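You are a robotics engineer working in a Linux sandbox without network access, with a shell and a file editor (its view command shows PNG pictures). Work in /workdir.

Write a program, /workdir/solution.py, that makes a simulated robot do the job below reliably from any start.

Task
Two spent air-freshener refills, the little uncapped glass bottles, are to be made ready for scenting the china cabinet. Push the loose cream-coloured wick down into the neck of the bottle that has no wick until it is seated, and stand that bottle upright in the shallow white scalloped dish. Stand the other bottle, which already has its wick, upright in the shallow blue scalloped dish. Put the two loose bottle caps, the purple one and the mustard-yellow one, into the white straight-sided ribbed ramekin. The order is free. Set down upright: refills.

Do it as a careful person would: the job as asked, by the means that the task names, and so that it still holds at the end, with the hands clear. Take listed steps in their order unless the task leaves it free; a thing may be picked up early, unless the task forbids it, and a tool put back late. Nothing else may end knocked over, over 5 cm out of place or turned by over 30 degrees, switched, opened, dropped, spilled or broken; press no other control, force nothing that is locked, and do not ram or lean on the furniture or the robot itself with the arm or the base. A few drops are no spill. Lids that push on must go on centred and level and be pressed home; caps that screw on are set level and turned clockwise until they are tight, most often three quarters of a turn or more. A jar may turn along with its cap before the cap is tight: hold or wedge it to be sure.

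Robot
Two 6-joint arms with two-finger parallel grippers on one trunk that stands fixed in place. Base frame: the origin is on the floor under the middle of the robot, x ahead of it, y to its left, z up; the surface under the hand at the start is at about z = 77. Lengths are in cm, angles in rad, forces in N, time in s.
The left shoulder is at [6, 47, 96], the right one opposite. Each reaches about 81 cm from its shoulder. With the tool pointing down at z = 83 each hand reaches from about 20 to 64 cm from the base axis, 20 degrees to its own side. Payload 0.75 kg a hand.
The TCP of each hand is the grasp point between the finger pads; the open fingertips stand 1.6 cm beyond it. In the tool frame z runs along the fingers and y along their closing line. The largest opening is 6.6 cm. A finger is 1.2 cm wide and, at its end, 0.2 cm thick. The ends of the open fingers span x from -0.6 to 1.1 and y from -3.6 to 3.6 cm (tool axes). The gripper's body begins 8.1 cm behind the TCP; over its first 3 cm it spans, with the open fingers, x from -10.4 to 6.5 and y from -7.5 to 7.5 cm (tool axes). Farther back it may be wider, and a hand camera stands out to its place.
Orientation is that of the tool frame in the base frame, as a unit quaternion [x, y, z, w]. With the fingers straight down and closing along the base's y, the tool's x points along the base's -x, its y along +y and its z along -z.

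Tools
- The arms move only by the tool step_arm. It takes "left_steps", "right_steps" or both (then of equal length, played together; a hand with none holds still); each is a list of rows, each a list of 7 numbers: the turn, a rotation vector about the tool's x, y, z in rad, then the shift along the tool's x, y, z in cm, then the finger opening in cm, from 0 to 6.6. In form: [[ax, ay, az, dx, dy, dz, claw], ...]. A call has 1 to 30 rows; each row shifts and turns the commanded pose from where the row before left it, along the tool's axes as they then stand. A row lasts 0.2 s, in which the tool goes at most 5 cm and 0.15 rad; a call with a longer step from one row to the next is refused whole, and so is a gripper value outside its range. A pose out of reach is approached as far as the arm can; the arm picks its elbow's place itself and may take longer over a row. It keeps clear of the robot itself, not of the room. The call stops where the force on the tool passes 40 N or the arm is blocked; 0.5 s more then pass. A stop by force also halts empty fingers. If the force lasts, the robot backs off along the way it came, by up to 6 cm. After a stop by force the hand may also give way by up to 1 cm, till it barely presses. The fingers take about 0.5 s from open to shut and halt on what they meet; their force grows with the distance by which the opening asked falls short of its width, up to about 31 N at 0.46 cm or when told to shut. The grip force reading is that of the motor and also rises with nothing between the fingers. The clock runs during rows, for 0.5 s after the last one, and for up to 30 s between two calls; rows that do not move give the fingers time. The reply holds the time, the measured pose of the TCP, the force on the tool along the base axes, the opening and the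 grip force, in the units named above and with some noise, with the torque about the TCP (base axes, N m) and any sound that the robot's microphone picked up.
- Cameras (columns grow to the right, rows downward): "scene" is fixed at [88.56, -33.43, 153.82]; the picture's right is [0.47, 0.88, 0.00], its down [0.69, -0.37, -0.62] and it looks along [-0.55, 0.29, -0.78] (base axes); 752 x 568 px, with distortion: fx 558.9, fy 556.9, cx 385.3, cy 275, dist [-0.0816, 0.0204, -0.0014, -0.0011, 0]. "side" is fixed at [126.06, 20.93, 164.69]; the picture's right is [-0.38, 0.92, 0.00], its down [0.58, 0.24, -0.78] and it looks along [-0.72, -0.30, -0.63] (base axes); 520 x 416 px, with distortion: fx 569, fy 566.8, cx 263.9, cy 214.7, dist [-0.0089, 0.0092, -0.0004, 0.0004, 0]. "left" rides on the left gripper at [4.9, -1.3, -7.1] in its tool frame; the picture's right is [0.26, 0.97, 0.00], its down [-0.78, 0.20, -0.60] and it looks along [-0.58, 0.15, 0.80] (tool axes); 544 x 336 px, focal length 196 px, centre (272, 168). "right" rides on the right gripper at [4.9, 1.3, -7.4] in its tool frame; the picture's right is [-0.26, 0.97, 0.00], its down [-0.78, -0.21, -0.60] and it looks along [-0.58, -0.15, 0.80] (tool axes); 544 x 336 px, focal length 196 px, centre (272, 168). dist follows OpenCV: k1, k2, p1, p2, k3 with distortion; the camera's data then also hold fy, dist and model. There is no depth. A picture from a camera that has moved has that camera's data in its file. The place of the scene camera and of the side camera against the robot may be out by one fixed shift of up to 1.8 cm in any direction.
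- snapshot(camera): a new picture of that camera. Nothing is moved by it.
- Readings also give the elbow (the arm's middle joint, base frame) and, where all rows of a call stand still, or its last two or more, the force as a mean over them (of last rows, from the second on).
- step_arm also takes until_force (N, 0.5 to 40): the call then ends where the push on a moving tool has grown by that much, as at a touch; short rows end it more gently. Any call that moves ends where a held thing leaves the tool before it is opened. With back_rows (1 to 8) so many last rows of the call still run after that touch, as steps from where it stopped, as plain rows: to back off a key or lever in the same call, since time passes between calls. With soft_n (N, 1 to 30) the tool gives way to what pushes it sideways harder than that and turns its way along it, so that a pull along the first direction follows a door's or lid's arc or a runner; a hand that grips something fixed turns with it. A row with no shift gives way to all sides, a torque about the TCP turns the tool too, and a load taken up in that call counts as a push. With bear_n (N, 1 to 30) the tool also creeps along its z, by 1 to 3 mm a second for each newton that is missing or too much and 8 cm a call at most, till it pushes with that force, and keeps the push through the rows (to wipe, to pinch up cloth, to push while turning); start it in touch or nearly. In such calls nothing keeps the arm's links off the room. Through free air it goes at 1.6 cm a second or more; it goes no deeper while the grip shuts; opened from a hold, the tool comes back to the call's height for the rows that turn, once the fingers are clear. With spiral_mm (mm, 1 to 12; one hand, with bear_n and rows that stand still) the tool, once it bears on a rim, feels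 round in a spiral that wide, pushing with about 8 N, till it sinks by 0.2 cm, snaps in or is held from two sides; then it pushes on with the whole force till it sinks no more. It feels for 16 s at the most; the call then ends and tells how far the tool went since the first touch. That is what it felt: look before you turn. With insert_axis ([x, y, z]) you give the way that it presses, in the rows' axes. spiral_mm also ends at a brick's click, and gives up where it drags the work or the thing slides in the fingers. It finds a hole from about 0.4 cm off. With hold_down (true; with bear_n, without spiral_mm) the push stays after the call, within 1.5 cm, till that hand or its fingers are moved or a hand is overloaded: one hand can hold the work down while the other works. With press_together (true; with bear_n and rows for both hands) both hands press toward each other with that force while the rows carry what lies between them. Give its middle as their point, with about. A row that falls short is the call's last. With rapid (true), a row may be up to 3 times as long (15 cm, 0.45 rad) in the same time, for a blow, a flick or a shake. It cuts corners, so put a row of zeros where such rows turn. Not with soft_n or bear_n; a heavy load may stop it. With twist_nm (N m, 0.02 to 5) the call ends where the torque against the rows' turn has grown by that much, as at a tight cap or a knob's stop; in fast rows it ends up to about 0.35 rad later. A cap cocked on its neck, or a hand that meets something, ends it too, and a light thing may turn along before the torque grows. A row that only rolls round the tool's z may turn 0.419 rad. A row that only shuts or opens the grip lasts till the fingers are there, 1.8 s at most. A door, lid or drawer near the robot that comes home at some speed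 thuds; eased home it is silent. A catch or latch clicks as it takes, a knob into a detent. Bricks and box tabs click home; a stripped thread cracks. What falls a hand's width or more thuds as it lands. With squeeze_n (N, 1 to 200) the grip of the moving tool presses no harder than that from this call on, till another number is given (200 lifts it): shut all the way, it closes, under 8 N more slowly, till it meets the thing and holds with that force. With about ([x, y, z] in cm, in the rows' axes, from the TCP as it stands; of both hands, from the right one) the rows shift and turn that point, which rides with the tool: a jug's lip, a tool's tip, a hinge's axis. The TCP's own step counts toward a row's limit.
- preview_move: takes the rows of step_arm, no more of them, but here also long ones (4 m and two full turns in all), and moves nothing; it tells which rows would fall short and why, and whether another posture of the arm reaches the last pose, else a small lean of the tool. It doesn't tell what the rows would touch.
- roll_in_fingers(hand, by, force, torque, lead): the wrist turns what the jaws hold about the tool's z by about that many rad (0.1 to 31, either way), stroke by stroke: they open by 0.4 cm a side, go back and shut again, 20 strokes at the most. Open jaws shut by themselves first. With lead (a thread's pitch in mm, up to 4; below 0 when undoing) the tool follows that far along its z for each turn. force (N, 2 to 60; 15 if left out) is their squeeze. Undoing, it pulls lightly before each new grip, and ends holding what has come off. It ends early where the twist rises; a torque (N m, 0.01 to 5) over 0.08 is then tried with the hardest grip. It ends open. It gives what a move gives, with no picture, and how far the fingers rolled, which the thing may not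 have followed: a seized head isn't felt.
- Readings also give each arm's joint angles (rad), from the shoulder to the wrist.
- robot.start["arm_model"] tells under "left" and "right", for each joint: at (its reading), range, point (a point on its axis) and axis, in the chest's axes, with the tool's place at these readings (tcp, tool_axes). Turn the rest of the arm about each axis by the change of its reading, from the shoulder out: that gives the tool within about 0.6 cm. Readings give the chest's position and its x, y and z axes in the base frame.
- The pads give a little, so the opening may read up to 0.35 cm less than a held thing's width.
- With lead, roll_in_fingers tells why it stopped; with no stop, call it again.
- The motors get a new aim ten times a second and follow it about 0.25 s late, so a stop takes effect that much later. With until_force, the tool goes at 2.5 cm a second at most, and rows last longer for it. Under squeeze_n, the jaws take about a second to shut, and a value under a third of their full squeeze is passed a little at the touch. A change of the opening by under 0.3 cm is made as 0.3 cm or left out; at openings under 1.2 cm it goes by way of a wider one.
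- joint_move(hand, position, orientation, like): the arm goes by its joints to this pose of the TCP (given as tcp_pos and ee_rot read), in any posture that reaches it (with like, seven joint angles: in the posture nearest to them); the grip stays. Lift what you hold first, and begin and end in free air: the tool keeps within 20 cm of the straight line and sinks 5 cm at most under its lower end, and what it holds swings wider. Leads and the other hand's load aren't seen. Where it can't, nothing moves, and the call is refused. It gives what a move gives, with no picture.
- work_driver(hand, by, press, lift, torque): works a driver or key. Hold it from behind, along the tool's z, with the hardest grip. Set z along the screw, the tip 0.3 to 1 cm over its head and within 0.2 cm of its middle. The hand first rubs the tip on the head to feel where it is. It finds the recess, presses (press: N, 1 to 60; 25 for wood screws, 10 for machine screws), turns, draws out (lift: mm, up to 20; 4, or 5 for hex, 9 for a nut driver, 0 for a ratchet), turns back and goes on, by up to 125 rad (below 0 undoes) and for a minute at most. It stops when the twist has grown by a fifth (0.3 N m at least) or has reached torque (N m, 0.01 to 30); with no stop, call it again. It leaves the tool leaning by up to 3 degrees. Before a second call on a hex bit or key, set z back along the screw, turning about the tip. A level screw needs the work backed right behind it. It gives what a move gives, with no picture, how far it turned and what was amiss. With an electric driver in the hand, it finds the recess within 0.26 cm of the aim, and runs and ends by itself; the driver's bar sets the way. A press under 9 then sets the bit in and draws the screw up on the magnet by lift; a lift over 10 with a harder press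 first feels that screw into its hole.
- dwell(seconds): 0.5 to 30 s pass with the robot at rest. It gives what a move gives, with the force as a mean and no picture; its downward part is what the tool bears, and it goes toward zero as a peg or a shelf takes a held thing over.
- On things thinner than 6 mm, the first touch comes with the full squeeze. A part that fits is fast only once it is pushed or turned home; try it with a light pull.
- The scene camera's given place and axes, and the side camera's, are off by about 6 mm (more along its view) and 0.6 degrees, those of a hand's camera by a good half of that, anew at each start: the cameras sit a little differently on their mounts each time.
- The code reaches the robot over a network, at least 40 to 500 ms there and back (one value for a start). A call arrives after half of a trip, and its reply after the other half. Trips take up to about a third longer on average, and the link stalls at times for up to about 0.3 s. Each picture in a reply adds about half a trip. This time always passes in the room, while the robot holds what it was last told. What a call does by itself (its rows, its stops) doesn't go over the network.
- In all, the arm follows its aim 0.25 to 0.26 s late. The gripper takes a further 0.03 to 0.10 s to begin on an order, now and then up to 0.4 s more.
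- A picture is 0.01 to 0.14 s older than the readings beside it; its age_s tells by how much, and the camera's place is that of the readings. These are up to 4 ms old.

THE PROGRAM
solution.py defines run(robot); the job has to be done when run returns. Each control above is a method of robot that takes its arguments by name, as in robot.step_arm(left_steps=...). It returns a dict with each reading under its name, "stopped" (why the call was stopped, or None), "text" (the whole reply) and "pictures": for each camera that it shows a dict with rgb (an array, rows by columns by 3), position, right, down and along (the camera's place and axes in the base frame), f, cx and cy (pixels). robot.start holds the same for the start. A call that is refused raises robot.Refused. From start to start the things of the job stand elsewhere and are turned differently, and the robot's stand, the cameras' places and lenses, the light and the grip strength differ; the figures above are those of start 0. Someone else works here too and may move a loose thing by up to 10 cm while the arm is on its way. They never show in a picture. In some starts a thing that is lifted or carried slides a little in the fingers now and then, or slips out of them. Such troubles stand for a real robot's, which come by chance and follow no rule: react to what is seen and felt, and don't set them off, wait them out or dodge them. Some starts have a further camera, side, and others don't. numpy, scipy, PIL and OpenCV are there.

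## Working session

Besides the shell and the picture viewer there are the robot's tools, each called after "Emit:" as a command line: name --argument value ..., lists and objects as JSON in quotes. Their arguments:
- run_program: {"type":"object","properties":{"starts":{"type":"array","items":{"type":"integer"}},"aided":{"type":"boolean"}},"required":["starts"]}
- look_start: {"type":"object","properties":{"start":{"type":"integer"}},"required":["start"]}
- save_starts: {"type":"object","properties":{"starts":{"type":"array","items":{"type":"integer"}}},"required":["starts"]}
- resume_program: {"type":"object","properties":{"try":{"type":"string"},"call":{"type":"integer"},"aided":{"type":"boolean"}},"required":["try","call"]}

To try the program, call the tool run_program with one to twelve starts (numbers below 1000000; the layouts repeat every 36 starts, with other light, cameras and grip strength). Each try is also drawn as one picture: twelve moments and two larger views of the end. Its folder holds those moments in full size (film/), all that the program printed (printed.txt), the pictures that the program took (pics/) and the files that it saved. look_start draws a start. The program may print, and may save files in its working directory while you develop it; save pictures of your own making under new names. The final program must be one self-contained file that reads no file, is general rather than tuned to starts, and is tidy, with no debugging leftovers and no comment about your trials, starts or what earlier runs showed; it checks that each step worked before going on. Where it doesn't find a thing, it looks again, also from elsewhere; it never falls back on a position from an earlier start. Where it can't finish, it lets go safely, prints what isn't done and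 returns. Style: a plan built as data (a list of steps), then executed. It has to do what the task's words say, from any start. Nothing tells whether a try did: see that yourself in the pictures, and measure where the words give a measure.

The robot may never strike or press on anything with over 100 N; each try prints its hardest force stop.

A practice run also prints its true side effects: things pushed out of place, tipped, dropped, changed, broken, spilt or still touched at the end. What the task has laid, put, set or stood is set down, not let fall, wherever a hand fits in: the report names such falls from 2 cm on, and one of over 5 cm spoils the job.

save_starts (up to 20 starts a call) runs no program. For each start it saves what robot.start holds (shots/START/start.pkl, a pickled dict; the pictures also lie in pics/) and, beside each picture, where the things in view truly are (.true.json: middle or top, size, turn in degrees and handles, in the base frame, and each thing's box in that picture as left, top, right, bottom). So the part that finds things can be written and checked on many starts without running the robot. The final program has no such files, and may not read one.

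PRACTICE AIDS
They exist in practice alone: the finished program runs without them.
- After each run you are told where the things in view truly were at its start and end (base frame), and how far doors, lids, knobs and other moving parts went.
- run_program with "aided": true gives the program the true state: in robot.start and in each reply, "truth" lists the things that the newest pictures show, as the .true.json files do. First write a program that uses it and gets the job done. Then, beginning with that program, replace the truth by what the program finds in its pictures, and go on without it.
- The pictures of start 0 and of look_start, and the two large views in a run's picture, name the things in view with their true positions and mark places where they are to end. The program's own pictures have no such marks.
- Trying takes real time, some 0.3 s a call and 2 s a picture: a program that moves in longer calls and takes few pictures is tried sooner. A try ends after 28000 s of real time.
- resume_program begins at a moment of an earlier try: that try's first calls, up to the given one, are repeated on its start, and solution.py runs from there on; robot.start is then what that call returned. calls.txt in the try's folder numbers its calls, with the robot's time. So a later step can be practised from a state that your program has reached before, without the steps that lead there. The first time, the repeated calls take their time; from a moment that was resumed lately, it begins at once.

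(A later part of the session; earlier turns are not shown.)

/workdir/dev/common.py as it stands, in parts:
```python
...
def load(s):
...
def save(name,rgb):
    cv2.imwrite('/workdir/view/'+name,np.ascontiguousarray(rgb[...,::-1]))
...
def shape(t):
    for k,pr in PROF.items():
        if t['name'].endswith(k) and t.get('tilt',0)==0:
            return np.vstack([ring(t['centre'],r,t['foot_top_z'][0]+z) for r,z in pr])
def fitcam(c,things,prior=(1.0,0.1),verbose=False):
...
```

```bash
cd /workdir; cat > dev/kin.py <<'E'
import numpy as np
from scipy.spatial.transform import Rotation as Rot
def rot(axis,a): return Rot.from_rotvec(np.asarray(axis,float)*a).as_matrix()
X,Y,Z=np.eye(3)
class Kin:
    def __init__(s,start,hand):
        m=start['arm_model'][hand]
        P=np.array(m['point'])
        s.sh=P[1]+np.array([0,0,start['chest position'][2]])
        s.L1=np.linalg.norm(P[3]-P[1]);s.L2=np.linalg.norm(P[5]-P[3]);s.L3=np.linalg.norm(np.array(m['tcp'])-P[5])
        s.off=np.arctan2(np.hypot(*(P[3]-P[1])[:2]),(P[3]-P[1])[2])
        s.off=np.arccos((P[3]-P[1])[2]/s.L1)-m['at'][1]
        s.sg=1 if hand=='right' else -1
    def q(s,j): 
        return np.array([s.sg*j[0],j[1],j[3],s.sg*j[4],j[5],s.sg*j[6]])
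    def j(s,q): return [float(v) for v in (s.sg*q[0],q[1],0,q[2],s.sg*q[3],q[4],s.sg*q[5])]
    def fk(s,q):
        A=rot(Z,q[0]); F=A@rot(Y,q[1]+q[2])
        w=s.sh+s.L1*A@rot(Y,q[1]+s.off)@Z+s.L2*F@Z
        R=F@rot(Z,q[3])@rot(Y,q[4])@rot(Z,q[5])
        return w+s.L3*R[:,2],R
    def ik(s,p,R,near):
        w=p-s.L3*R[:,2]-s.sh
        az=np.arctan2(w[1],w[0]);r=np.hypot(w[0],w[1]);d=np.hypot(r,w[2])
        b=np.arccos(np.clip((d*d-s.L1**2-s.L2**2)/(2*s.L1*s.L2),-1,1))
        u=np.arctan2(r,w[2])-np.arctan2(s.L2*np.sin(b),s.L1+s.L2*np.cos(b))
        M=(rot(Z,az)@rot(Y,u+b)).T@R
        a=np.arctan2(M[1,2],M[0,2]) if np.hypot(M[0,2],M[1,2])>1e-4 else near[3]
        a=near[3]+(a-near[3]+np.pi/2)%np.pi-np.pi/2
        M=rot(Z,-a)@M
        pt=np.arctan2(M[0,2],M[2,2]);M=rot(Y,-pt)@M
        ro=np.arctan2(M[1,0],M[0,0])
        return np.array([az,u-s.off,b+s.off,a,pt,ro])
    def solve(s,p,w):
        """w = (forearm roll, pitch sum, wrist roll)"""
        d=p-s.sh;az=np.arctan2(d[1],d[0])
        R=rot(Z,az)@rot(Y,w[1])
        q=s.ik(p,R,np.zeros(6))
        for _ in range(60):
            q[3:]=w[0],w[1]-q[1]-q[2],w[2]
            pp,R=s.fk(q)
            if np.linalg.norm(pp-p)<1e-4: break
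            q[:3]=s.ik(p,R,q)[:3]
        return q
E
cd dev; python3 -c "
from common import *
from kin import *
np.set_printoptions(suppress=True,precision=3)
for s in range(0,40,4):
  d,T=load(s)
  for h in ['left','right']:
    k=Kin(d,h);q=k.q(d[h+'_joint angles']);p,R=k.fk(q)
    print(s,h,k.sh,np.array([k.L1,k.L2,k.L3,k.off]),p-d[h+'_tcp_pos'],np.degrees(Rot.from_matrix(R@Rot.from_quat(d[h+'_ee_rot']).as_matrix().T).as_rotvec()),d['chest position'],d['chest axes'][0])
s,L=pickle.load(open('/workdir/runs/003_start0/log.pkl','rb'))
k=Kin(s,'right')
for e in L[-12:]:
    if e[0]=='go':
        d=e[3];q=k.q(d['right_joint angles']);p,R=k.fk(q);Rm=Rot.from_quat(d['right_ee_rot']).as_matrix()
        print(p-d['right_tcp_pos'],np.degrees(Rot.from_matrix(R@Rm.T).as_rotvec()),k.ik(np.array(d['right_tcp_pos']),Rm,q)-q)
"
```

```text
0 left [ 6. 47. 96.] [30.589 30.002 19.973  0.196] [-0.05  -0.003  0.017] [ 0.03   0.091 -0.114] [0.0, 0.03, 96.0] [1.0, -0.0004, 0.0]
0 right [  6. -47.  96.] [30.586 29.995 19.981  0.196] [ 0.009 -0.005 -0.043] [-0.045  0.071  0.   ] [0.0, 0.03, 96.0] [1.0, -0.0004, 0.0]
4 left [ 6. 47. 96.] [30.582 29.999 19.972  0.196] [-0.003  0.008 -0.004] [-0.01  -0.097 -0.001] [-0.01, 0.0, 96.0] [1.0, 0.0, 0.0]
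4 right [  6. -47.  96.] [30.583 30.002 19.981  0.196] [0.013 0.035 0.025] [ 0.068 -0.056  0.059] [-0.01, 0.0, 96.0] [1.0, 0.0, 0.0]
8 left [ 6.   47.   96.01] [30.586 30.003 19.982  0.196] [-0.044 -0.006  0.025] [-0.002  0.003 -0.115] [-0.0, -0.0, 96.01] [1.0, 0.0, 0.0]
8 right [  6.   -47.    96.01] [30.583 29.99  19.971  0.196] [-0.023  0.014 -0.033] [ 0.03   0.157 -0.   ] [-0.0, -0.0, 96.01] [1.0, 0.0, 0.0]
12 left [ 6. 47. 96.] [30.581 30.007 19.98   0.196] [-0.01   0.008  0.023] [-0.054 -0.029  0.057] [-0.0, 0.0, 96.0] [1.0, 0.0, 0.0]
12 right [  6. -47.  96.] [30.59  29.994 19.981  0.201] [0.121 0.046 0.013] [0.059 0.148 0.085] [-0.0, 0.0, 96.0] [1.0, 0.0, 0.0]
16 left [ 6.   47.   96.01] [30.583 30.002 19.973  0.196] [-0.003  0.01  -0.04 ] [0.082 0.132 0.068] [0.0, -0.01, 96.01] [1.0, 0.0, 0.0]
16 right [  6.   -47.    96.01] [30.581 30.    19.981  0.196] [-0.051  0.066 -0.029] [-0.007  0.194  0.108] [0.0, -0.01, 96.01] [1.0, 0.0, 0.0]
20 left [ 6. 47. 96.] [30.579 30.002 19.983  0.196] [-0.036 -0.027 -0.007] [0.038 0.08  0.   ] [0.01, 0.01, 96.0] [1.0, 0.0, 0.0]
20 right [  6. -47.  96.] [30.588 30.001 19.981  0.243] [1.318 0.592 0.028] [ 0.037 -0.017  0.114] [0.01, 0.01, 96.0] [1.0, 0.0, 0.0]
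24 left [ 6. 47. 96.] [30.585 30.004 19.982  0.196] [-0.039 -0.023  0.015] [-0.008  0.01  -0.114] [-0.02, 0.0, 96.0] [1.0, -0.0004, 0.0]
24 right [  6. -47.  96.] [30.586 29.997 19.981  0.196] [0.024 0.018 0.02 ] [ 0.09  -0.004 -0.   ] [-0.02, 0.0, 96.0] [1.0, -0.0004, 0.0]
28 left [ 6.   47.   96.01] [30.588 29.998 19.982  0.196] [-0.04  -0.035  0.008] [-0.006  0.123 -0.057] [0.01, -0.01, 96.01] [1.0, -0.0004, 0.0]
28 right [  6.   -47.    96.01] [30.584 29.997 19.971  0.196] [-0.048 -0.003  0.003] [0.038 0.126 0.105] [0.01, -0.01, 96.01] [1.0, -0.0004, 0.0]
32 left [ 6. 47. 96.] [30.586 30.    19.972  0.196] [-0.017 -0.007 -0.011] [0.047 0.034 0.   ] [0.01, -0.02, 96.0] [1.0, -0.0004, 0.0]
32 right [  6. -47.  96.] [30.582 29.991 19.971  0.196] [-0.027  0.027 -0.066] [-0.103  0.095  0.115] [0.01, -0.02, 96.0] [1.0, -0.0004, 0.0]
36 left [ 6. 47. 96.] [30.58  30.002 19.97   0.196] [ 0.017  0.048 -0.054] [0.05  0.134 0.   ] [-0.0, -0.01, 96.0] [1.0, 0.0, 0.0]
36 right [  6. -47.  96.] [30.586 30.    19.981  0.196] [-0.045  0.006  0.009] [-0.015  0.006  0.057] [-0.0, -0.01, 96.0] [1.0, 0.0, 0.0]
[ 0.02   0.    -0.021] [ 0.026 -0.059 -0.014] [ 0.    -0.001 -0.    -0.     0.002  0.   ]
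[-0.     0.024  0.002] [-0.029 -0.008  0.114] [ 0.    -0.     0.     0.003 -0.    -0.001]
[-0.03   0.005 -0.019] [-0.075  0.041  0.059] [-0.     0.    -0.     0.    -0.001  0.001]
[-0.04   0.01  -0.055] [-0.02   0.041  0.089] [-0.    -0.001 -0.001  0.042  0.001 -0.041]
[ 0.003 -0.014 -0.015] [-0.043 -0.05   0.012] [-0.    -0.    -0.001  0.002  0.001 -0.001]
```

```bash
cd /workdir; python3 - <<'E'
s=open('dev/kin.py').read()
s=s.replace("""        s.off=np.arctan2(np.hypot(*(P[3]-P[1])[:2]),(P[3]-P[1])[2])
        s.off=np.arccos((P[3]-P[1])[2]/s.L1)-m['at'][1]
""","""        u=P[3]-P[1];s.off=np.arctan2(np.cross(m['axis'][1],Z)@u,u[2])-m['at'][1]
""")
s+='''
class Arm(Kin):
    def __init__(s,robot,hand,log):
        super().__init__(robot.start,hand);s.robot=robot;s.h=hand;s.r=robot.start;s.log=log
        s.qc=s.qm.copy();s.claw=6.6
    @property
    def qm(s): return s.q(s.r[s.h+'_joint angles'])
    @property
    def pm(s): return np.array(s.r[s.h+'_tcp_pos'])
    @property
    def Rm(s): return Rot.from_quat(s.r[s.h+'_ee_rot']).as_matrix()
    def jump(s,q):
        p,R=s.fk(q)
        s.r=s.robot.joint_move(hand=s.h,position=list(map(float,p)),orientation=list(map(float,Rot.from_matrix(R).as_quat())),like=s.j(q))
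        s.qc=np.array(q,float);s.log.append(('jump',s.h,s.qc,s.r));return s.r
    def play(s,qs,claw=None,**kw):
        if claw is not None: s.claw=claw
        for i in range(0,len(qs),30):
            rows=[]
            for q in qs[i:i+30]:
                p0,R0=s.fk(s.qc);p1,R1=s.fk(q)
                rows.append([*map(float,Rot.from_matrix(R0.T@R1).as_rotvec()),*map(float,R0.T@(p1-p0)),s.claw]);s.qc=np.array(q,float)
            s.r=s.robot.step_arm(**{s.h+'_steps':rows},**kw)
            s.log.append(('play',s.h,s.qc,s.r))
            odd=[l for l in s.r['text'].split('\\n') if not l.startswith(('left_','right_','chest','time','right joints','left joints'))]
            if odd or s.r['stopped']: print('   !!',s.r['stopped'],odd)
        return s.r
    def line(s,p,w,v=2.5,turn=0.11,still=0,**kw):
        p=np.array(p,float);w=np.array(w,float)
        p0,R0=s.fk(s.qc);w0=np.array([s.qc[3],s.qc[1]+s.qc[2]+s.qc[4],s.qc[5]])
        q1=s.solve(p,w)
        n=int(max(1,np.ceil(np.linalg.norm(p-p0)/v),np.ceil((np.linalg.norm(w-w0)+abs(q1[0]-s.qc[0]))/turn)))
        qs=[s.solve(p0+(p-p0)*t,w0+(w-w0)*t) for t in np.arange(1,n+1)/n]
        return s.play(qs+[qs[-1]]*still,**kw)
    def wrist(s,p,R):
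        q=s.ik(np.array(p,float),R,np.zeros(6));return np.array([q[3],q[1]+q[2]+q[4],q[5]])
    def snap(s,c=None,tag=''):
        c=c or s.h
        r=s.robot.snapshot(camera=c);s.log.append(('snap',c,tag,r));return r
def thing(r,n): return next((t for t in r['truth'] if t['name']==n),None)
'''
open('dev/kin.py','w').write(s)
E
cat > solution.py <<'E'
import sys,pickle;sys.path.insert(0,'/workdir/dev')
from kin import *
np.set_printoptions(suppress=True,precision=1,linewidth=200)
def run(robot):
    L=[];a=Arm(robot,'right',L)
    q0=a.solve(np.array([48,-30,96.]),[0,np.pi-0.3,0])
    a.jump(q0);print('jump',(a.qm-a.qc)*1e3,a.r['time'])
    a.line([48,-30,96],[0,np.pi-1.1,0]);print('tilt',(a.qm-a.qc)*1e3,a.r['time'])
    q0=a.qc.copy()
    m=np.array([1,1,1,0,1,1.])
    for amp in list(np.arange(0,0.031,0.003))+list(np.arange(0.027,-0.031,-0.003))+list(np.arange(-0.027,0.001,0.003)):
        a.play([q0+m*amp*np.array([1,1,1,0,2,2])]);print('%.0f'%(amp*1e3),'lag',(a.qm-a.qc)*1e3,'pos',(a.qm-q0)*1e3,a.r['right_ft_force'])
    for k in range(4):
        a.r=robot.dwell(seconds=2);print('dwell',(a.qm-a.qc)*1e3,a.pm)
    for k in range(6):
        qq=q0+m*np.random.uniform(-.03,.03,6)
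        a.play([qq]);print('plain',(a.qm-a.qc)*1e3)
        a.play([qq+m*np.array([1,1,1,0,2,2])*x for x in (.03,-.025,.02,-.017,.014,-.012,.01,-.008,.006,-.004,0)]);print('dither',(a.qm-a.qc)*1e3,(a.pm-a.fk(qq)[0])*10)
    pickle.dump((robot.start,L),open('log.pkl','wb'))
E
```

```text
(no output)
```

Emit:
run_program --starts '[0,1]'

```text
start 0: the program crashed; ended at 50 s after 49 calls; force stops 0; side effects: none; picture: runs/004_start0/film.png
truly, at the start (base frame, cm): vanilla refill bottle middle [41.9, -33.4, 80.0], turned -127.0 degrees; white scent dish middle [54.2, -30.1, 78.0], turned -130.0 degrees; lavender refill bottle middle [41.0, -14.0, 80.0], turned 180.0 degrees; blue scent dish middle [28.7, 8.7, 78.0], turned 47.0 degrees; lavender refill cap middle [37.5, -8.9, 79.0], turned 84.0 degrees; ramekin middle [49.7, 14.0, 79.3], turned 26.0 degrees; vanilla refill cap middle [64.9, -29.5, 79.0], turned -120.0 degrees; lavender wick middle [41.0, -14.0, 81.5], turned 180.0 degrees; vanilla wick middle [34.0, -20.0, 77.3], turned 180.0 degrees; polish lid middle [65.0, -4.0, 80.3], turned -90.0 degrees; polishing sponge middle [63.5, 10.0, 78.6]; silver polish tub middle [65.0, -4.0, 78.8], turned -90.0 degrees; warmer switch middle [51.5, -58.1, 79.3], turned to -12.0 degrees (shut -12.0, open 12.0); serving spoon middle [51.0, 37.0, 78.1], turned -92.0 degrees; candle warmer middle [58.2, -58.0, 78.7], turned 180.0 degrees
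truly, at the end (base frame, cm): vanilla refill bottle middle [41.9, -33.4, 80.0], turned -127.0 degrees; white scent dish middle [54.2, -30.1, 78.0], turned -130.0 degrees; lavender refill bottle middle [41.0, -14.0, 80.0], turned 180.0 degrees; blue scent dish middle [28.7, 8.7, 78.0], turned 47.0 degrees; lavender refill cap middle [37.5, -8.9, 79.0], turned 84.0 degrees; ramekin middle [49.7, 14.0, 79.3], turned 26.0 degrees; vanilla refill cap middle [64.9, -29.5, 79.0], turned -120.0 degrees; lavender wick middle [41.0, -14.0, 81.5], turned 180.0 degrees; vanilla wick middle [34.0, -20.0, 77.3], turned 180.0 degrees; warmer switch middle [51.5, -58.1, 79.3], turned to -12.0 degrees (shut -12.0, open 12.0); cedar candle lid middle [79.0, -31.0, 84.7], turned -95.0 degrees; fig candle lid middle [78.0, -42.0, 84.7], turned -95.0 degrees; candle warmer middle [58.2, -58.0, 78.7], turned 180.0 degrees; polish lid middle [65.0, -4.0, 80.3], turned -90.0 degrees; cedar jar candle middle [79.0, -31.0, 81.0], turned -95.0 degrees; fig jar candle middle [78.0, -42.0, 81.0], turned -95.0 degrees
truly, parts that move: warmer switch turns from -12 (shut) to 12 (open) degrees: -12 at the start, -12 to -12 on the way, -12 at the end
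-31.7 -40. ] [-1.2, 1.3, -9.9]
-27 lag [ 2.4 32.1  9.  -5.  13.3  3. ] pos [-24.6   5.1 -18.   -5.  -40.7 -51. ] [-0.5, 1.1, -8.5]
-30 lag [ 1.4 33.1  9.  -2.  12.3  1. ] pos [-28.6   3.1 -21.   -2.  -47.7 -59. ] [0.4, 1.6, -8.9]
-27 lag [-3.6 30.1  6.  -9.   2.3  0. ] pos [-30.6   3.1 -21.   -9.  -51.7 -54. ] [4.1, 0.5, -6.2]
-24 lag [-4.6 27.1  3.  -9.   2.3  3. ] pos [-28.6   3.1 -21.   -9.  -45.7 -45. ] [4.8, 0.4, -6.4]
-21 lag [  1.4  24.1  -0.   14.   -0.7 -14. ] pos [-19.6   3.1 -21.   14.  -42.7 -56. ] [8.4, 1.9, -3.6]
-18 lag [  1.4  19.1  -2.   17.    4.3 -16. ] pos [-16.6   1.1 -20.   17.  -31.7 -52. ] [7.8, 1.7, -3.7]
-15 lag [  0.4  16.1   1.    9.   -1.7 -10. ] pos [-14.6   1.1 -14.    9.  -31.7 -40. ] [6.3, 0.3, -2.4]
-12 lag [-2.6 13.1 -2.  -7.   0.3  3. ] pos [-14.6   1.1 -14.   -7.  -23.7 -21. ] [6.4, 2.7, 0.2]
-9 lag [-1.6 10.1 -2.   3.  -3.7 -6. ] pos [-10.6   1.1 -11.    3.  -21.7 -24. ] [3.9, -0.8, 1.7]
-6 lag [-1.6  7.1 -3.  -2.   9.3  0. ] pos [ -7.6   1.1  -9.   -2.   -2.7 -12. ] [1.6, -1.4, 4.5]
-3 lag [  0.4   4.1  -6.   30.    2.3 -31. ] pos [ -2.6   1.1  -9.   30.   -3.7 -37. ] [3.0, 0.0, 3.0]
-0 lag [-0.6  3.1 -4.  -9.  -2.7  5. ] pos [-0.6  3.1 -4.  -9.  -2.7  5. ] [1.4, 1.7, 5.6]
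dwell [ -0.6   3.1  -2.  -14.   -2.7  10. ] [ 48.  -29.9  96. ]
dwell [ -0.6   5.1  -1.  -14.   -0.7  10. ] [ 48.  -30.   95.8]
dwell [ -0.6   5.1   1.  -14.   -0.7  10. ] [ 48.  -30.   95.8]
dwell [ -2.6   5.1   1.  -14.   -0.7  12. ] [ 48.  -30.   95.7]
plain [  0.3  16.3  -1.5 -19.    0.9  13.4]
Traceback (most recent call last):
  File "solution.py", line 18, in run
    a.play([qq+m*np.array([1,1,1,0,2,2])*x for x in (.03,-.025,.02,-.017,.014,-.012,.01,-.008,.006,-.004,0)]);print('dither',(a.qm-a.qc)*1e3,(a.pm-a.fk(qq)[0])*10)
    ~~~~~~^^^^^^^^^^^^^^^^^^^^^^^^^^^^^^^^^^^^^^^^^^^^^^^^^^^^^^^^^^^^^^^^^^^^^^^^^^^^^^^^^^^^^^^^^^^^^^^^^^^
  File "/workdir/dev/kin.py", line 66, in play
    s.r=s.robot.step_arm(**{s.h+'_steps':rows},**kw)
        ~~~~~~~~~~~~~~~~^^^^^^^^^^^^^^^^^^^^^^^^^^^^
Refused: row 2 steps farther than a row can; nothing moved

start 1: the program crashed; ended at 52 s after 49 calls; force stops 0; side effects: none; picture: runs/004_start1/film.png
truly, at the start (base frame, cm): vanilla refill bottle middle [55.1, -33.1, 80.0], turned -179.0 degrees; white scent dish middle [63.4, -20.2, 78.0], turned -74.0 degrees; lavender refill bottle middle [41.0, -14.0, 80.0], turned 180.0 degrees; blue scent dish middle [25.4, 0.9, 78.0], turned -109.0 degrees; lavender refill cap middle [26.6, -15.6, 79.0], turned -134.0 degrees; ramekin middle [52.9, 6.2, 79.3], turned -88.0 degrees; vanilla refill cap middle [45.2, -25.8, 79.0], turned 161.0 degrees; lavender wick middle [41.0, -14.0, 81.5], turned 180.0 degrees; vanilla wick middle [34.0, -20.0, 77.3], turned 180.0 degrees; polish lid middle [65.0, -4.0, 80.3], turned -90.0 degrees; polishing sponge middle [63.5, 10.0, 78.6]; warmer switch middle [51.5, -58.1, 79.3], turned to -12.0 degrees (shut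 -12.0, open 12.0); silver polish tub middle [65.0, -4.0, 78.8], turned -90.0 degrees; serving spoon middle [51.0, 37.0, 78.1], turned -92.0 degrees; candle warmer middle [58.2, -58.0, 78.7], turned 180.0 degrees; buffet lamp middle [74.6, -61.9, 113.0], turned 180.0 degrees
truly, at the end (base frame, cm): vanilla refill bottle middle [55.1, -33.1, 80.0], turned -179.0 degrees; white scent dish middle [63.4, -20.2, 78.0], turned -74.0 degrees; lavender refill bottle middle [41.0, -14.0, 80.0], turned 180.0 degrees; blue scent dish middle [25.4, 0.9, 78.0], turned -109.0 degrees; lavender refill cap middle [26.6, -15.6, 79.0], turned -134.0 degrees; ramekin middle [52.9, 6.2, 79.3], turned -88.0 degrees; vanilla refill cap middle [45.2, -25.8, 79.0], turned 161.0 degrees; lavender wick middle [41.0, -14.0, 81.5], turned 180.0 degrees; vanilla wick middle [34.0, -20.0, 77.3], turned 180.0 degrees; warmer switch middle [51.5, -58.1, 79.3], turned to -12.0 degrees (shut -12.0, open 12.0); cedar candle lid middle [79.0, -31.0, 84.7], turned -95.0 degrees; fig candle lid middle [78.0, -42.0, 84.7], turned -95.0 degrees; candle warmer middle [58.2, -58.0, 78.7], turned 180.0 degrees; cedar jar candle middle [79.0, -31.0, 81.0], turned -95.0 degrees; polish lid middle [65.0, -4.0, 80.3], turned -90.0 degrees; fig jar candle middle [78.0, -42.0, 81.0], turned -95.0 degrees
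truly, parts that move: warmer switch turns from -12 (shut) to 12 (open) degrees: -12 at the start, -12 to -12 on the way, -12 at the end
35.3 -40. ] [-0.8, 1.5, -6.2]
-27 lag [ 2.4 28.   8.7 12.  13.7 -9. ] pos [-24.6   1.  -18.3  12.  -40.3 -63. ] [-0.8, -1.1, -9.8]
-30 lag [  5.4  31.    9.7  17.   10.7 -10. ] pos [-24.6   1.  -20.3  17.  -49.3 -70. ] [-0.6, 1.9, -8.5]
-27 lag [  2.4  27.    6.7  23.    2.7 -23. ] pos [-24.6  -0.  -20.3  23.  -51.3 -77. ] [1.3, 0.5, -7.9]
-24 lag [-0.6 24.   3.7 -9.   0.7  8. ] pos [-24.6  -0.  -20.3  -9.  -47.3 -40. ] [6.9, 1.6, -3.8]
-21 lag [-2.6 21.   0.7  2.  -5.3 -2. ] pos [-23.6  -0.  -20.3   2.  -47.3 -44. ] [4.4, 0.0, -1.7]
-18 lag [-1.6 18.  -0.3 -3.   7.7  1. ] pos [-19.6  -0.  -18.3  -3.  -28.3 -35. ] [3.2, 1.0, -1.8]
-15 lag [-1.6 15.   0.7  2.   3.7 -3. ] pos [-16.6  -0.  -14.3   2.  -26.3 -33. ] [0.1, 0.5, -1.0]
-12 lag [-4.6 12.  -1.3 -3.   0.7 -2. ] pos [-16.6  -0.  -13.3  -3.  -23.3 -26. ] [6.6, 1.2, 4.0]
-9 lag [-3.6  9.  -2.3  3.  -1.3 -6. ] pos [-12.6  -0.  -11.3   3.  -19.3 -24. ] [5.5, 0.4, 3.7]
-6 lag [ 0.4  6.  -3.3 -7.   4.7  0. ] pos [ -5.6  -0.   -9.3  -7.   -7.3 -12. ] [1.5, 1.9, 3.0]
-3 lag [-2.6  3.  -4.3  7.   5.7 -8. ] pos [ -5.6  -0.   -7.3   7.   -0.3 -14. ] [0.4, -0.7, 2.7]
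-0 lag [ -4.6   3.   -6.3 -14.    3.7   3. ] pos [ -4.6   3.   -6.3 -14.    3.7   3. ] [2.2, 0.9, 4.9]
dwell [ -4.6   5.   -4.3 -16.    3.7   3. ] [ 48.1 -30.1  95.9]
dwell [ -4.6   5.   -2.3 -16.    3.7   3. ] [ 48.1 -30.1  95.8]
dwell [ -4.6   5.   -2.3 -16.    4.7   5. ] [ 48.  -30.1  95.8]
dwell [ -4.6   7.   -1.3 -12.    4.7   5. ] [ 48.  -30.1  95.7]
plain [  0.1  19.6  -4.3  24.    1.  -19.3]
Traceback (most recent call last):
  File "solution.py", line 18, in run
    a.play([qq+m*np.array([1,1,1,0,2,2])*x for x in (.03,-.025,.02,-.017,.014,-.012,.01,-.008,.006,-.004,0)]);print('dither',(a.qm-a.qc)*1e3,(a.pm-a.fk(qq)[0])*10)
    ~~~~~~^^^^^^^^^^^^^^^^^^^^^^^^^^^^^^^^^^^^^^^^^^^^^^^^^^^^^^^^^^^^^^^^^^^^^^^^^^^^^^^^^^^^^^^^^^^^^^^^^^^
  File "/workdir/dev/kin.py", line 66, in play
    s.r=s.robot.step_arm(**{s.h+'_steps':rows},**kw)
        ~~~~~~~~~~~~~~~~^^^^^^^^^^^^^^^^^^^^^^^^^^^^
Refused: row 2 steps farther than a row can; nothing moved
```

```bash
cd /workdir; head -42 runs/004_start0/printed.txt | cut -c1-140
```

```text
jump [ 4.4  3.1 -1.1  2.  10.5  5. ] 1.4
tilt [-0.6 14.1 -6.  -2.  18.3  5. ] 3.6
0 lag [  1.4  14.1   1.   17.    3.3 -10. ] pos [  1.4  14.1   1.   17.    3.3 -10. ] [8.6, -0.1, 2.8]
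3 lag [ -1.6  11.1  -2.  -16.   -2.7  13. ] pos [  1.4  14.1   1.  -16.    3.3  19. ] [3.6, 2.7, 2.4]
6 lag [-3.6  8.1 -3.  -9.  -0.7  7. ] pos [ 2.4 14.1  3.  -9.  11.3 19. ] [4.4, 1.7, 2.7]
9 lag [-2.6  5.1 -3.   0.  -0.7 -1. ] pos [ 6.4 14.1  6.   0.  17.3 17. ] [2.6, 0.4, 3.5]
12 lag [-0.6  2.1 -0.   7.  -1.7 -5. ] pos [11.4 14.1 12.   7.  22.3 19. ] [1.6, 0.6, 4.7]
15 lag [ -1.6   0.1  -2.    3.    2.3 -11. ] pos [13.4 15.1 13.   3.  32.3 19. ] [0.4, -1.9, 4.4]
18 lag [ -2.6   1.1  -3.  -12.   -1.7  11. ] pos [ 15.4  19.1  15.  -12.   34.3  47. ] [3.2, 0.4, 5.7]
21 lag [ -2.6   1.1  -4.    9.   -2.7 -11. ] pos [18.4 22.1 17.   9.  39.3 31. ] [2.8, -0.8, 5.5]
24 lag [ -1.6   2.1  -7.  -24.    5.3  22. ] pos [ 22.4  26.1  17.  -24.   53.3  70. ] [0.2, 1.4, 3.4]
27 lag [ -1.6   2.1  -7.   23.    3.3 -21. ] pos [25.4 29.1 20.  23.  57.3 33. ] [2.5, 0.3, 5.3]
30 lag [ -2.6   1.1  -6.    9.    0.3 -13. ] pos [27.4 31.1 24.   9.  60.3 47. ] [2.3, 0.6, 4.6]
27 lag [  2.4   6.1  -1.   19.    4.3 -19. ] pos [29.4 33.1 26.  19.  58.3 35. ] [4.5, 2.3, 6.4]
24 lag [  1.4   9.1   2.  -23.    9.3  24. ] pos [ 25.4  33.1  26.  -23.   57.3  72. ] [-1.3, 0.6, 3.5]
21 lag [  2.4  12.1   5.   17.    9.3 -14. ] pos [23.4 33.1 26.  17.  51.3 28. ] [-3.1, -1.5, 0.3]
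18 lag [  5.4  15.1   8.   17.    8.3 -10. ] pos [23.4 33.1 26.  17.  44.3 26. ] [-3.2, -0.6, 0.0]
15 lag [  7.4  18.1   9.   16.    6.3 -14. ] pos [22.4 33.1 24.  16.  36.3 16. ] [-3.9, -2.0, -1.4]
12 lag [ -0.6  21.1  12.  -23.    8.3  21. ] pos [ 11.4  33.1  24.  -23.   32.3  45. ] [-5.1, -0.4, -4.1]
9 lag [ 2.4 24.1 13.   0.   5.3  3. ] pos [11.4 33.1 22.   0.  23.3 21. ] [-2.9, -0.1, -6.9]
6 lag [ 3.4 27.1 13.   0.   8.3 -2. ] pos [ 9.4 33.1 19.   0.  20.3 10. ] [-2.2, -0.7, -6.4]
3 lag [ -1.6  30.1  16.  -17.    2.3  11. ] pos [  1.4  33.1  19.  -17.    8.3  17. ] [0.8, 2.6, -7.8]
0 lag [ 1.4 33.1 15.  -3.   8.3  7. ] pos [ 1.4 33.1 15.  -3.   8.3  7. ] [-0.6, -0.5, -9.4]
-3 lag [  4.4  32.1  15.   12.    7.3 -13. ] pos [  1.4  29.1  12.   12.    1.3 -19. ] [-0.7, 0.9, -10.8]
-6 lag [ 3.4 32.1 12.   2.  11.3 -5. ] pos [ -2.6  26.1   6.    2.   -0.7 -17. ] [-0.7, 1.7, -9.6]
-9 lag [ 1.4 35.1 15.   0.   3.3  1. ] pos [ -7.6  26.1   6.    0.  -14.7 -17. ] [0.5, 0.5, -8.2]
-12 lag [ 2.4 34.1 11.  -7.   9.3  7. ] pos [ -9.6  22.1  -1.   -7.  -14.7 -17. ] [-2.0, 1.6, -11.0]
-15 lag [ 4.4 30.1 13.   9.  12.3 -7. ] pos [-10.6  15.1  -2.    9.  -17.7 -37. ] [-1.6, 1.3, -8.5]
-18 lag [  5.4  32.1  16.   17.    9.3 -15. ] pos [-12.6  14.1  -2.   17.  -26.7 -51. ] [-0.4, -0.9, -9.6]
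-21 lag [  6.4  29.1  10.   12.   15.3 -10. ] pos [-14.6   8.1 -11.   12.  -26.7 -52. ] [1.2, 1.9, -9.9]
-24 lag [  2.4  31.1  11.  -10.   16.3   8. ] pos [-21.6   7.1 -13.  -10.  -31.7 -40. ] [-1.2, 1.3, -9.9]
-27 lag [ 2.4 32.1  9.  -5.  13.3  3. ] pos [-24.6   5.1 -18.   -5.  -40.7 -51. ] [-0.5, 1.1, -8.5]
-30 lag [ 1.4 33.1  9.  -2.  12.3  1. ] pos [-28.6   3.1 -21.   -2.  -47.7 -59. ] [0.4, 1.6, -8.9]
-27 lag [-3.6 30.1  6.  -9.   2.3  0. ] pos [-30.6   3.1 -21.   -9.  -51.7 -54. ] [4.1, 0.5, -6.2]
-24 lag [-4.6 27.1  3.  -9.   2.3  3. ] pos [-28.6   3.1 -21.   -9.  -45.7 -45. ] [4.8, 0.4, -6.4]
-21 lag [  1.4  24.1  -0.   14.   -0.7 -14. ] pos [-19.6   3.1 -21.   14.  -42.7 -56. ] [8.4, 1.9, -3.6]
-18 lag [  1.4  19.1  -2.   17.    4.3 -16. ] pos [-16.6   1.1 -20.   17.  -31.7 -52. ] [7.8, 1.7, -3.7]
-15 lag [  0.4  16.1   1.    9.   -1.7 -10. ] pos [-14.6   1.1 -14.    9.  -31.7 -40. ] [6.3, 0.3, -2.4]
-12 lag [-2.6 13.1 -2.  -7.   0.3  3. ] pos [-14.6   1.1 -14.   -7.  -23.7 -21. ] [6.4, 2.7, 0.2]
-9 lag [-1.6 10.1 -2.   3.  -3.7 -6. ] pos [-10.6   1.1 -11.    3.  -21.7 -24. ] [3.9, -0.8, 1.7]
-6 lag [-1.6  7.1 -3.  -2.   9.3  0. ] pos [ -7.6   1.1  -9.   -2.   -2.7 -12. ] [1.6, -1.4, 4.5]
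-3 lag [  0.4   4.1  -6.   30.    2.3 -31. ] pos [ -2.6   1.1  -9.   30.   -3.7 -37. ] [3.0, 0.0, 3.0]
```

```bash
cd /workdir; cat > solution.py <<'E'
import sys,pickle;sys.path.insert(0,'/workdir/dev')
from kin import *
np.set_printoptions(suppress=True,precision=2,linewidth=200)
def run(robot):
    L=[];a=Arm(robot,'right',L)
    def rep(t):
        print(t,'p',a.pm,'lag',a.pm-a.fk(a.qc)[0],'F',a.r['right_ft_force'],'op',a.r['right_opening'],a.r['right_grip_force'],'q',a.qm)
    def wick():
        r=a.snap('scene');t=thing(r,'vanilla wick');print('    wick',t and (t['centre'],t['yaw'],t['tilt'],t['foot_top_z']));return r
    w=np.array(thing(robot.start,'vanilla wick')['centre']);b=np.array(thing(robot.start,'vanilla refill bottle')['centre'])
    th=np.radians(65);d=-Y
    z=d*np.cos(th)-Z*np.sin(th);x=d*np.sin(th)+Z*np.cos(th);R=np.stack([x,np.cross(z,x),z],1)
    g=w-d*0.5;g[2]=77.35;tcp=g-1.3*z
    a.jump(a.ik(tcp+Z*14,R,np.zeros(6)));rep('above');a.snap()
    for h in (8,4,2):
        a.line(tcp+Z*h,a.wrist(tcp+Z*h,R),claw=3.5);rep(h);a.snap()
    for h in np.arange(1.5,-1.6,-0.3):
        a.line(tcp+Z*h,a.wrist(tcp+Z*h,R));rep('%.1f'%h)
    a.snap();wick()
    a.play([a.qc],claw=0);rep('shut');a.snap();wick()
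    a.line(tcp+Z*14,a.wrist(tcp+Z*14,R));rep('lift');a.snap();wick()
    for h in (6,3,2):
        dd=b-a.sh;az=np.arctan2(dd[1],dd[0]);Rb=rot(Z,az)@rot(Y,np.pi-th)
        p=np.array([b[0],b[1],83.1+4.5+h])-1.3*Rb[:,2]
        a.line(p,[0,np.pi-th,0]);rep('hover');a.snap();wick();a.snap('side')
    pickle.dump((robot.start,L),open('log.pkl','wb'))
E
```

```text
(no output)
```

Emit:
run_program --starts '[1]' --aided true

```text
start 1: the program ran to its end; ended at 28 s after 39 calls; force stops 1, the hardest at 43 N; side effects: wick is still touched; picture: runs/005_start1/film.png
truly, at the start (base frame, cm): vanilla refill bottle middle [55.1, -33.1, 80.0], turned -179.0 degrees; white scent dish middle [63.4, -20.2, 78.0], turned -74.0 degrees; lavender refill bottle middle [41.0, -14.0, 80.0], turned 180.0 degrees; blue scent dish middle [25.4, 0.9, 78.0], turned -109.0 degrees; lavender refill cap middle [26.6, -15.6, 79.0], turned -134.0 degrees; ramekin middle [52.9, 6.2, 79.3], turned -88.0 degrees; vanilla refill cap middle [45.2, -25.8, 79.0], turned 161.0 degrees; lavender wick middle [41.0, -14.0, 81.5], turned 180.0 degrees; vanilla wick middle [34.0, -20.0, 77.3], turned 180.0 degrees; polish lid middle [65.0, -4.0, 80.3], turned -90.0 degrees; polishing sponge middle [63.5, 10.0, 78.6]; warmer switch middle [51.5, -58.1, 79.3], turned to -12.0 degrees (shut -12.0, open 12.0); silver polish tub middle [65.0, -4.0, 78.8], turned -90.0 degrees; serving spoon middle [51.0, 37.0, 78.1], turned -92.0 degrees; candle warmer middle [58.2, -58.0, 78.7], turned 180.0 degrees; buffet lamp middle [74.6, -61.9, 113.0], turned 180.0 degrees
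truly, at the end (base frame, cm): vanilla refill bottle middle [55.1, -33.1, 80.0], turned -179.0 degrees; white scent dish middle [63.4, -20.2, 78.0], turned -74.0 degrees; lavender refill bottle middle [41.0, -14.0, 80.0], turned 180.0 degrees; blue scent dish middle [25.4, 0.9, 78.0], turned -109.0 degrees; lavender refill cap middle [26.6, -15.6, 79.0], turned -134.0 degrees; ramekin middle [52.9, 6.2, 79.3], turned -88.0 degrees; vanilla refill cap middle [45.2, -25.8, 79.0], turned 161.0 degrees; vanilla wick middle [51.3, -32.3, 95.3], turned -5.0 degrees; lavender wick middle [41.0, -14.0, 81.5], turned 180.0 degrees; warmer switch middle [51.5, -58.1, 79.3], turned to -12.0 degrees (shut -12.0, open 12.0); cedar candle lid middle [79.0, -31.0, 84.7], turned -95.0 degrees; fig candle lid middle [78.0, -42.0, 84.7], turned -95.0 degrees; candle warmer middle [58.2, -58.0, 78.7], turned 180.0 degrees; cedar jar candle middle [79.0, -31.0, 81.0], turned -95.0 degrees; fig jar candle middle [78.0, -42.0, 81.0], turned -95.0 degrees; polish lid middle [65.0, -4.0, 80.3], turned -90.0 degrees
truly, parts that move: warmer switch turns from -12 (shut) to 12 (open) degrees: -12 at the start, -12 to -12 on the way, -12 at the end
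, -2.3, 26.2] op 3.35 0.0 q [ 0.92  0.65  1.61 -0.28  1.25 -0.5 ]
-0.9 p [ 33.95 -19.06  78.95] lag [-0.05 -0.11  1.32] F [-4.2, -1.0, 29.3] op 3.33 0.0 q [ 0.92  0.65  1.61 -0.28  1.25 -0.5 ]
-1.2 p [ 33.96 -19.06  78.94] lag [-0.04 -0.11  1.61] F [-6.1, -4.6, 35.3] op 3.3 0.1 q [ 0.92  0.65  1.61 -0.28  1.25 -0.49]
   !! stopped in row 1 (right hand): the force on the tool passed its limit at 43 N (the readings are from after the stop); the commanded pose is now the measured one ['stops so far: 1, the hardest at 43 N', 'stopped in row 1 (right hand): the force on the tool passed its limit at 43 N (the readings are from after the stop); the commanded pose is now the measured one']
-1.5 p [ 33.87 -19.03  78.92] lag [-0.13 -0.08  1.89] F [3.6, 6.7, 3.7] op 3.43 0.1 q [ 0.92  0.65  1.61 -0.28  1.25 -0.48]
    wick ([34.0, -20.0, 77.3], 180.0, 90, [76.9, 77.8])
   !! None ['stops so far: 1, the hardest at 43 N']
shut p [ 33.93 -19.    78.94] lag [-0.07 -0.05  1.91] F [3.1, 5.5, 0.3] op 0.49 28.8 q [ 0.92  0.65  1.61 -0.28  1.25 -0.48]
    wick ([32.9, -20.0, 77.3], -7.0, 90, [76.9, 77.8])
   !! None ['stops so far: 1, the hardest at 43 N']
lift p [ 33.75 -19.18  93.19] lag [-0.25 -0.23  0.66] F [-0.9, -2.5, -8.7] op 0.49 28.7 q [ 0.92  0.43  1.48 -0.27  1.63 -0.59]
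    wick ([32.8, -20.1, 91.6], -7.0, 91, [91.1, 92.2])
   !! None ["right hand out of reach, approached as far as the arm can: row 19 (row 19: the arm can't take that pose from this posture; short by 1.0 cm and 0.087 rad)", 'stops so far: 1, the hardest at 43 N']
hover p [ 50.5  -31.5   96.54] lag [-3.47  1.92  2.39] F [4.4, 4.5, 4.0] op 0.49 29.2 q [ 0.34  0.02  2.16 -0.48  0.04  0.37]
    wick ([51.4, -32.2, 95.6], -5.0, 13, [91.6, 99.6])
   !! None ["right hand out of reach, approached as far as the arm can: row 1 (row 1: the arm can't take that pose from this posture; short by 1.2 cm and 0.0 rad)", 'stops so far: 1, the hardest at 43 N']
hover p [ 50.57 -31.57  96.45] lag [-3.4   1.85  5.3 ] F [0.8, 4.5, 5.2] op 0.49 28.8 q [ 0.34  0.03  2.17 -0.53  0.02  0.41]
    wick ([51.4, -32.3, 95.5], -5.0, 13, [91.5, 99.5])
   !! None ["right hand out of reach, approached as far as the arm can: row 1 (row 1: the arm can't take that pose from this posture; short by 0.9 cm and 0.0 rad)", 'stops so far: 1, the hardest at 43 N']
hover p [ 50.52 -31.63  96.36] lag [-3.45  1.79  6.21] F [1.7, 3.3, 4.0] op 0.49 28.8 q [ 0.34  0.03  2.17 -0.56  0.02  0.44]
    wick ([51.3, -32.3, 95.3], -5.0, 13, [91.3, 99.3])
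```

```bash
cd /workdir; head -16 runs/005_start1/printed.txt | cut -c1-170; cat >> dev/common.py <<'E'
def log(run):
    import glob
    return pickle.load(open(glob.glob(f'/workdir/runs/{run}*/log.pkl')[0],'rb'))
def tile(ims,cols,name,k=1.0):
    ims=[cv2.resize(i,None,fx=k,fy=k,interpolation=cv2.INTER_CUBIC if k>1 else cv2.INTER_AREA) if k!=1 else i for i in ims]
    H=max(i.shape[0] for i in ims);W=max(i.shape[1] for i in ims)
    rows=-(-len(ims)//cols);out=np.zeros((rows*H,cols*W,3),np.uint8)
    for n,i in enumerate(ims): out[n//cols*H:n//cols*H+i.shape[0],n%cols*W:n%cols*W+i.shape[1]]=i
    save(name,out)
E
cd dev; python3 -c "
from common import *
s,L=log('005')
ims=[e[3]['pictures']['right']['rgb'] for e in L if e[0]=='snap' and e[1]=='right']
tile([i[:230,100:440] for i in ims[1:7]+ims[-1:]],3,'a.png',1.6)
"
```

```text
above p [ 34.02 -19.    92.4 ] lag [ 0.02 -0.05 -0.13] F [1.8, 4.2, 5.1] op 6.6 0.1 q [ 0.91  0.43  1.49 -0.26  1.58 -0.61]
8 p [ 34.02 -19.03  86.5 ] lag [ 0.02 -0.08 -0.03] F [3.1, 3.4, 5.1] op 3.51 0.1 q [ 0.91  0.52  1.56 -0.26  1.43 -0.57]
4 p [ 33.95 -19.    82.38] lag [-0.05 -0.05 -0.15] F [4.6, 3.8, 4.1] op 3.51 0.1 q [ 0.92  0.59  1.6  -0.26  1.33 -0.54]
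2 p [ 33.89 -19.06  80.44] lag [-0.11 -0.11 -0.09] F [3.0, 2.9, 5.1] op 3.51 0.0 q [ 0.92  0.62  1.61 -0.27  1.28 -0.53]
1.5 p [ 33.92 -19.02  79.86] lag [-0.08 -0.07 -0.17] F [2.2, 2.9, 4.2] op 3.51 0.1 q [ 0.92  0.64  1.61 -0.27  1.27 -0.53]
1.2 p [ 33.89 -19.08  79.5 ] lag [-0.11 -0.13 -0.23] F [1.0, 0.8, 3.9] op 3.51 0.1 q [ 0.92  0.64  1.61 -0.27  1.27 -0.53]
0.9 p [ 33.87 -19.11  79.16] lag [-0.13 -0.16 -0.27] F [-1.8, -1.5, 4.0] op 3.51 0.1 q [ 0.92  0.65  1.61 -0.27  1.26 -0.53]
0.6 p [ 33.87 -19.1   78.98] lag [-0.13 -0.15 -0.15] F [-3.3, -2.9, 7.4] op 3.48 0.0 q [ 0.92  0.65  1.61 -0.27  1.26 -0.52]
0.3 p [ 33.89 -19.09  78.98] lag [-0.11 -0.14  0.15] F [-2.0, -1.0, 11.6] op 3.46 0.1 q [ 0.92  0.65  1.61 -0.27  1.26 -0.52]
-0.0 p [ 33.92 -19.08  78.96] lag [-0.08 -0.13  0.43] F [-0.4, 1.0, 16.7] op 3.41 0.0 q [ 0.92  0.65  1.61 -0.28  1.26 -0.51]
-0.3 p [ 33.91 -19.08  78.96] lag [-0.09 -0.13  0.73] F [-2.7, 0.8, 21.2] op 3.38 0.0 q [ 0.92  0.65  1.61 -0.28  1.25 -0.51]
-0.6 p [ 33.93 -19.07  78.95] lag [-0.07 -0.12  1.02] F [-4.2, -2.3, 26.2] op 3.35 0.0 q [ 0.92  0.65  1.61 -0.28  1.25 -0.5 ]
-0.9 p [ 33.95 -19.06  78.95] lag [-0.05 -0.11  1.32] F [-4.2, -1.0, 29.3] op 3.33 0.0 q [ 0.92  0.65  1.61 -0.28  1.25 -0.5 ]
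-1.2 p [ 33.96 -19.06  78.94] lag [-0.04 -0.11  1.61] F [-6.1, -4.6, 35.3] op 3.3 0.1 q [ 0.92  0.65  1.61 -0.28  1.25 -0.49]
   !! stopped in row 1 (right hand): the force on the tool passed its limit at 43 N (the readings are from after the stop); the commanded pose is now the measured one ['s
-1.5 p [ 33.87 -19.03  78.92] lag [-0.13 -0.08  1.89] F [3.6, 6.7, 3.7] op 3.43 0.1 q [ 0.92  0.65  1.61 -0.28  1.25 -0.48]
```

View /workdir/view/a.png

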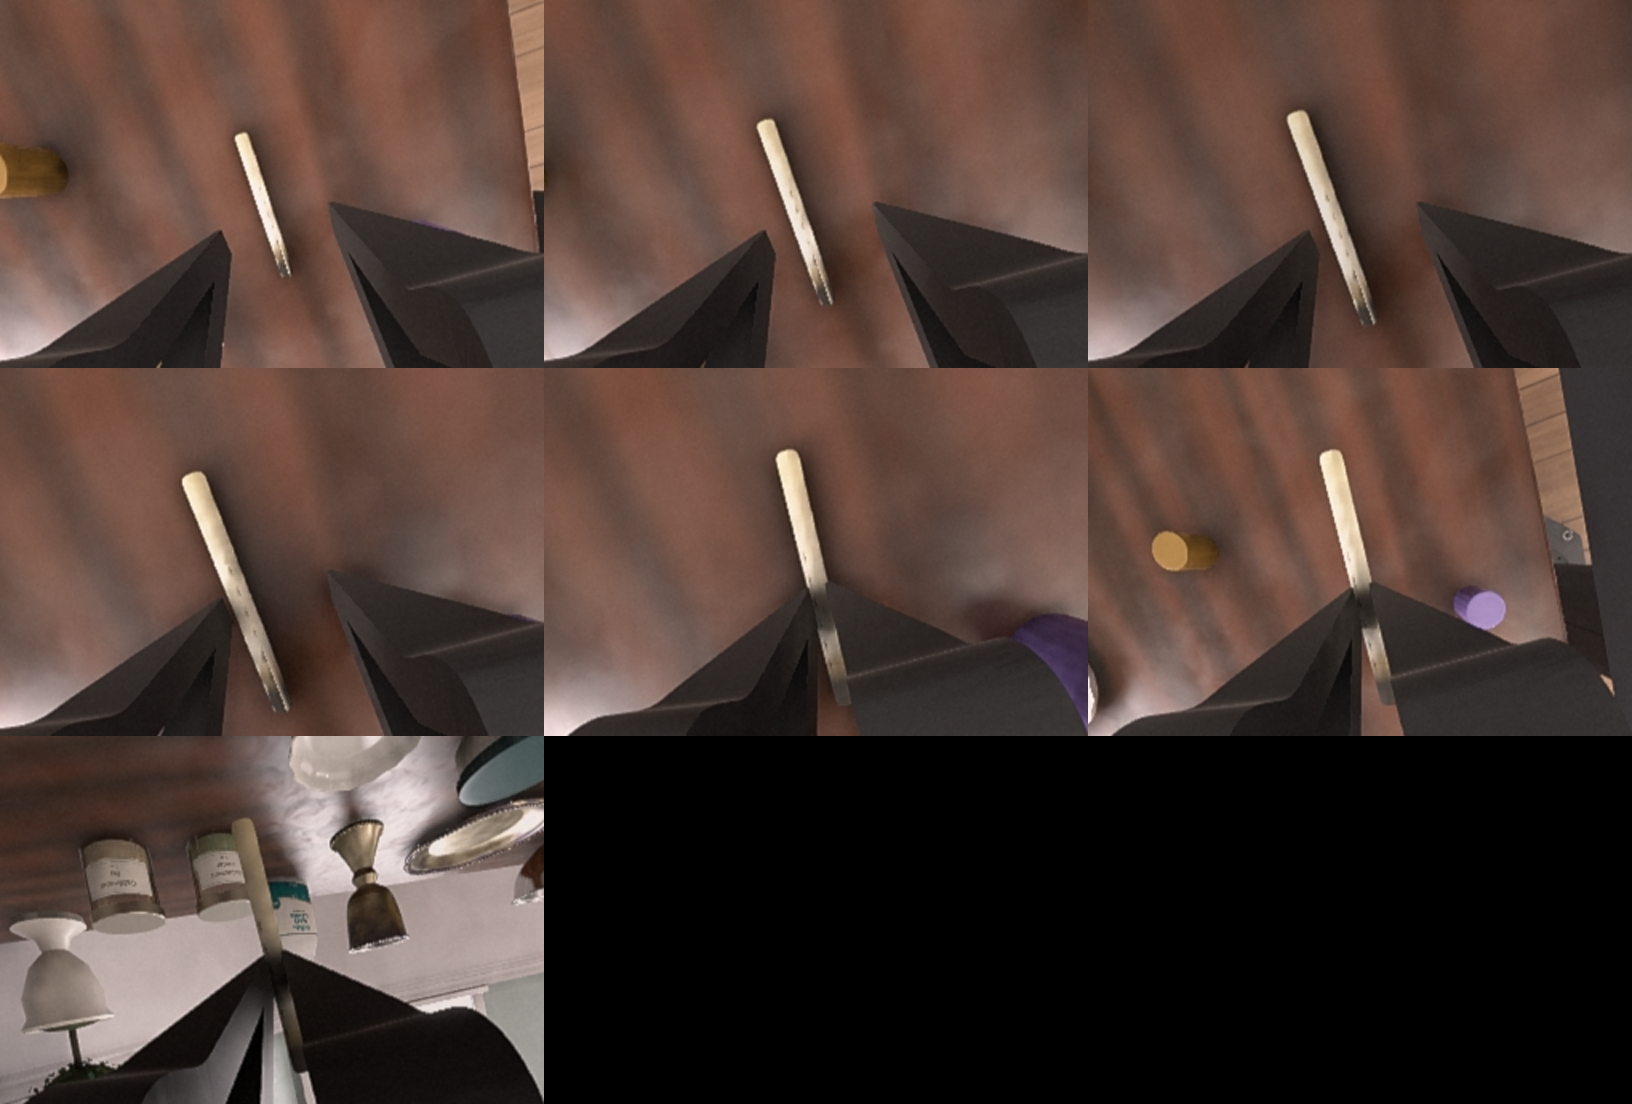

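```bash
cd /workdir; python3 - <<'E'
s=open('dev/kin.py').read()
s=s.replace("""            if odd or s.r['stopped']: print('   !!',s.r['stopped'],odd)
""","""            odd=[l for l in odd if not l.startswith('stops so far')]
            if odd or s.r['stopped']: print('   !!',s.r['stopped'],[o for o in odd if o!=s.r['stopped']])
            if s.r['stopped'] or 'out of reach' in s.r['text']:
                s.qc=s.ik(s.pm,s.Rm,s.qm);break
""")
s+='''
def pointing(az,tilt,roll=0): return rot(Z,az)@rot(Y,np.pi-tilt)@rot(Z,roll)
'''
open('dev/kin.py','w').write(s)
E
cat > solution.py <<'E'
import sys,pickle;sys.path.insert(0,'/workdir/dev')
from kin import *
np.set_printoptions(suppress=True,precision=2,linewidth=200)
def run(robot):
    L=[];A={h:Arm(robot,h,L) for h in ('left','right')}
    T={t['name']:np.array(t['centre']) for t in robot.start['truth']}
    rng=np.random.default_rng(int(abs(robot.start['right_tcp_pos'][0])*100))
    def park(a):
        a.jump(a.solve(np.array([30,-a.sg*47,105.]),[0,np.pi-0.1,0]))
    park(A['left']);park(A['right']);A['right'].snap('scene','clear')
    for h,names in (('right',['vanilla refill bottle','vanilla wick','lavender refill bottle','white scent dish','vanilla refill cap','lavender refill cap','blue scent dish']*3),('left',['ramekin','blue scent dish','lavender refill cap']*2)):
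        a=A[h]
        for k,n in enumerate(names):
            for tr in range(200):
                d=T[n]-a.sh;az=np.arctan2(d[1],d[0])+rng.uniform(-.6,.6)+(1.0 if n=='vanilla wick' and k>7 else 0);tilt=rng.uniform(-0.3,1.1)
                R=pointing(az,tilt,rng.uniform(-.1,.1));p=T[n].copy();p[2]=rng.uniform(89,98);p-=R[:,2]*[1,1,0]*rng.uniform(0,8)
                q=a.ik(p,R,np.zeros(6))
                if np.linalg.norm(a.fk(q)[0]-p)<1e-3 and 0.4<q[2]<2.7 and abs(q[4])<1.8:
                    break
            else: continue
            try:
                up=a.ik(a.pm+Z*max(0,97-a.pm[2]),a.Rm,a.qm)
                if a.pm[2]<95 and up[2]>0.3: a.jump(up)
                a.jump(q)
            except robot.Refused as e: print('refused',e);continue
            a.r=robot.dwell(seconds=0.5);L.append(('dwell',h,a.qc,a.r))
            a.snap(tag=n)
            print(h,n,a.qm,(a.qm-a.qc)*1e3,a.r['time'],a.r['stopped'])
        park(a)
    pickle.dump((robot.start,L),open('log.pkl','wb'))
E
```

```text
(no output)
```

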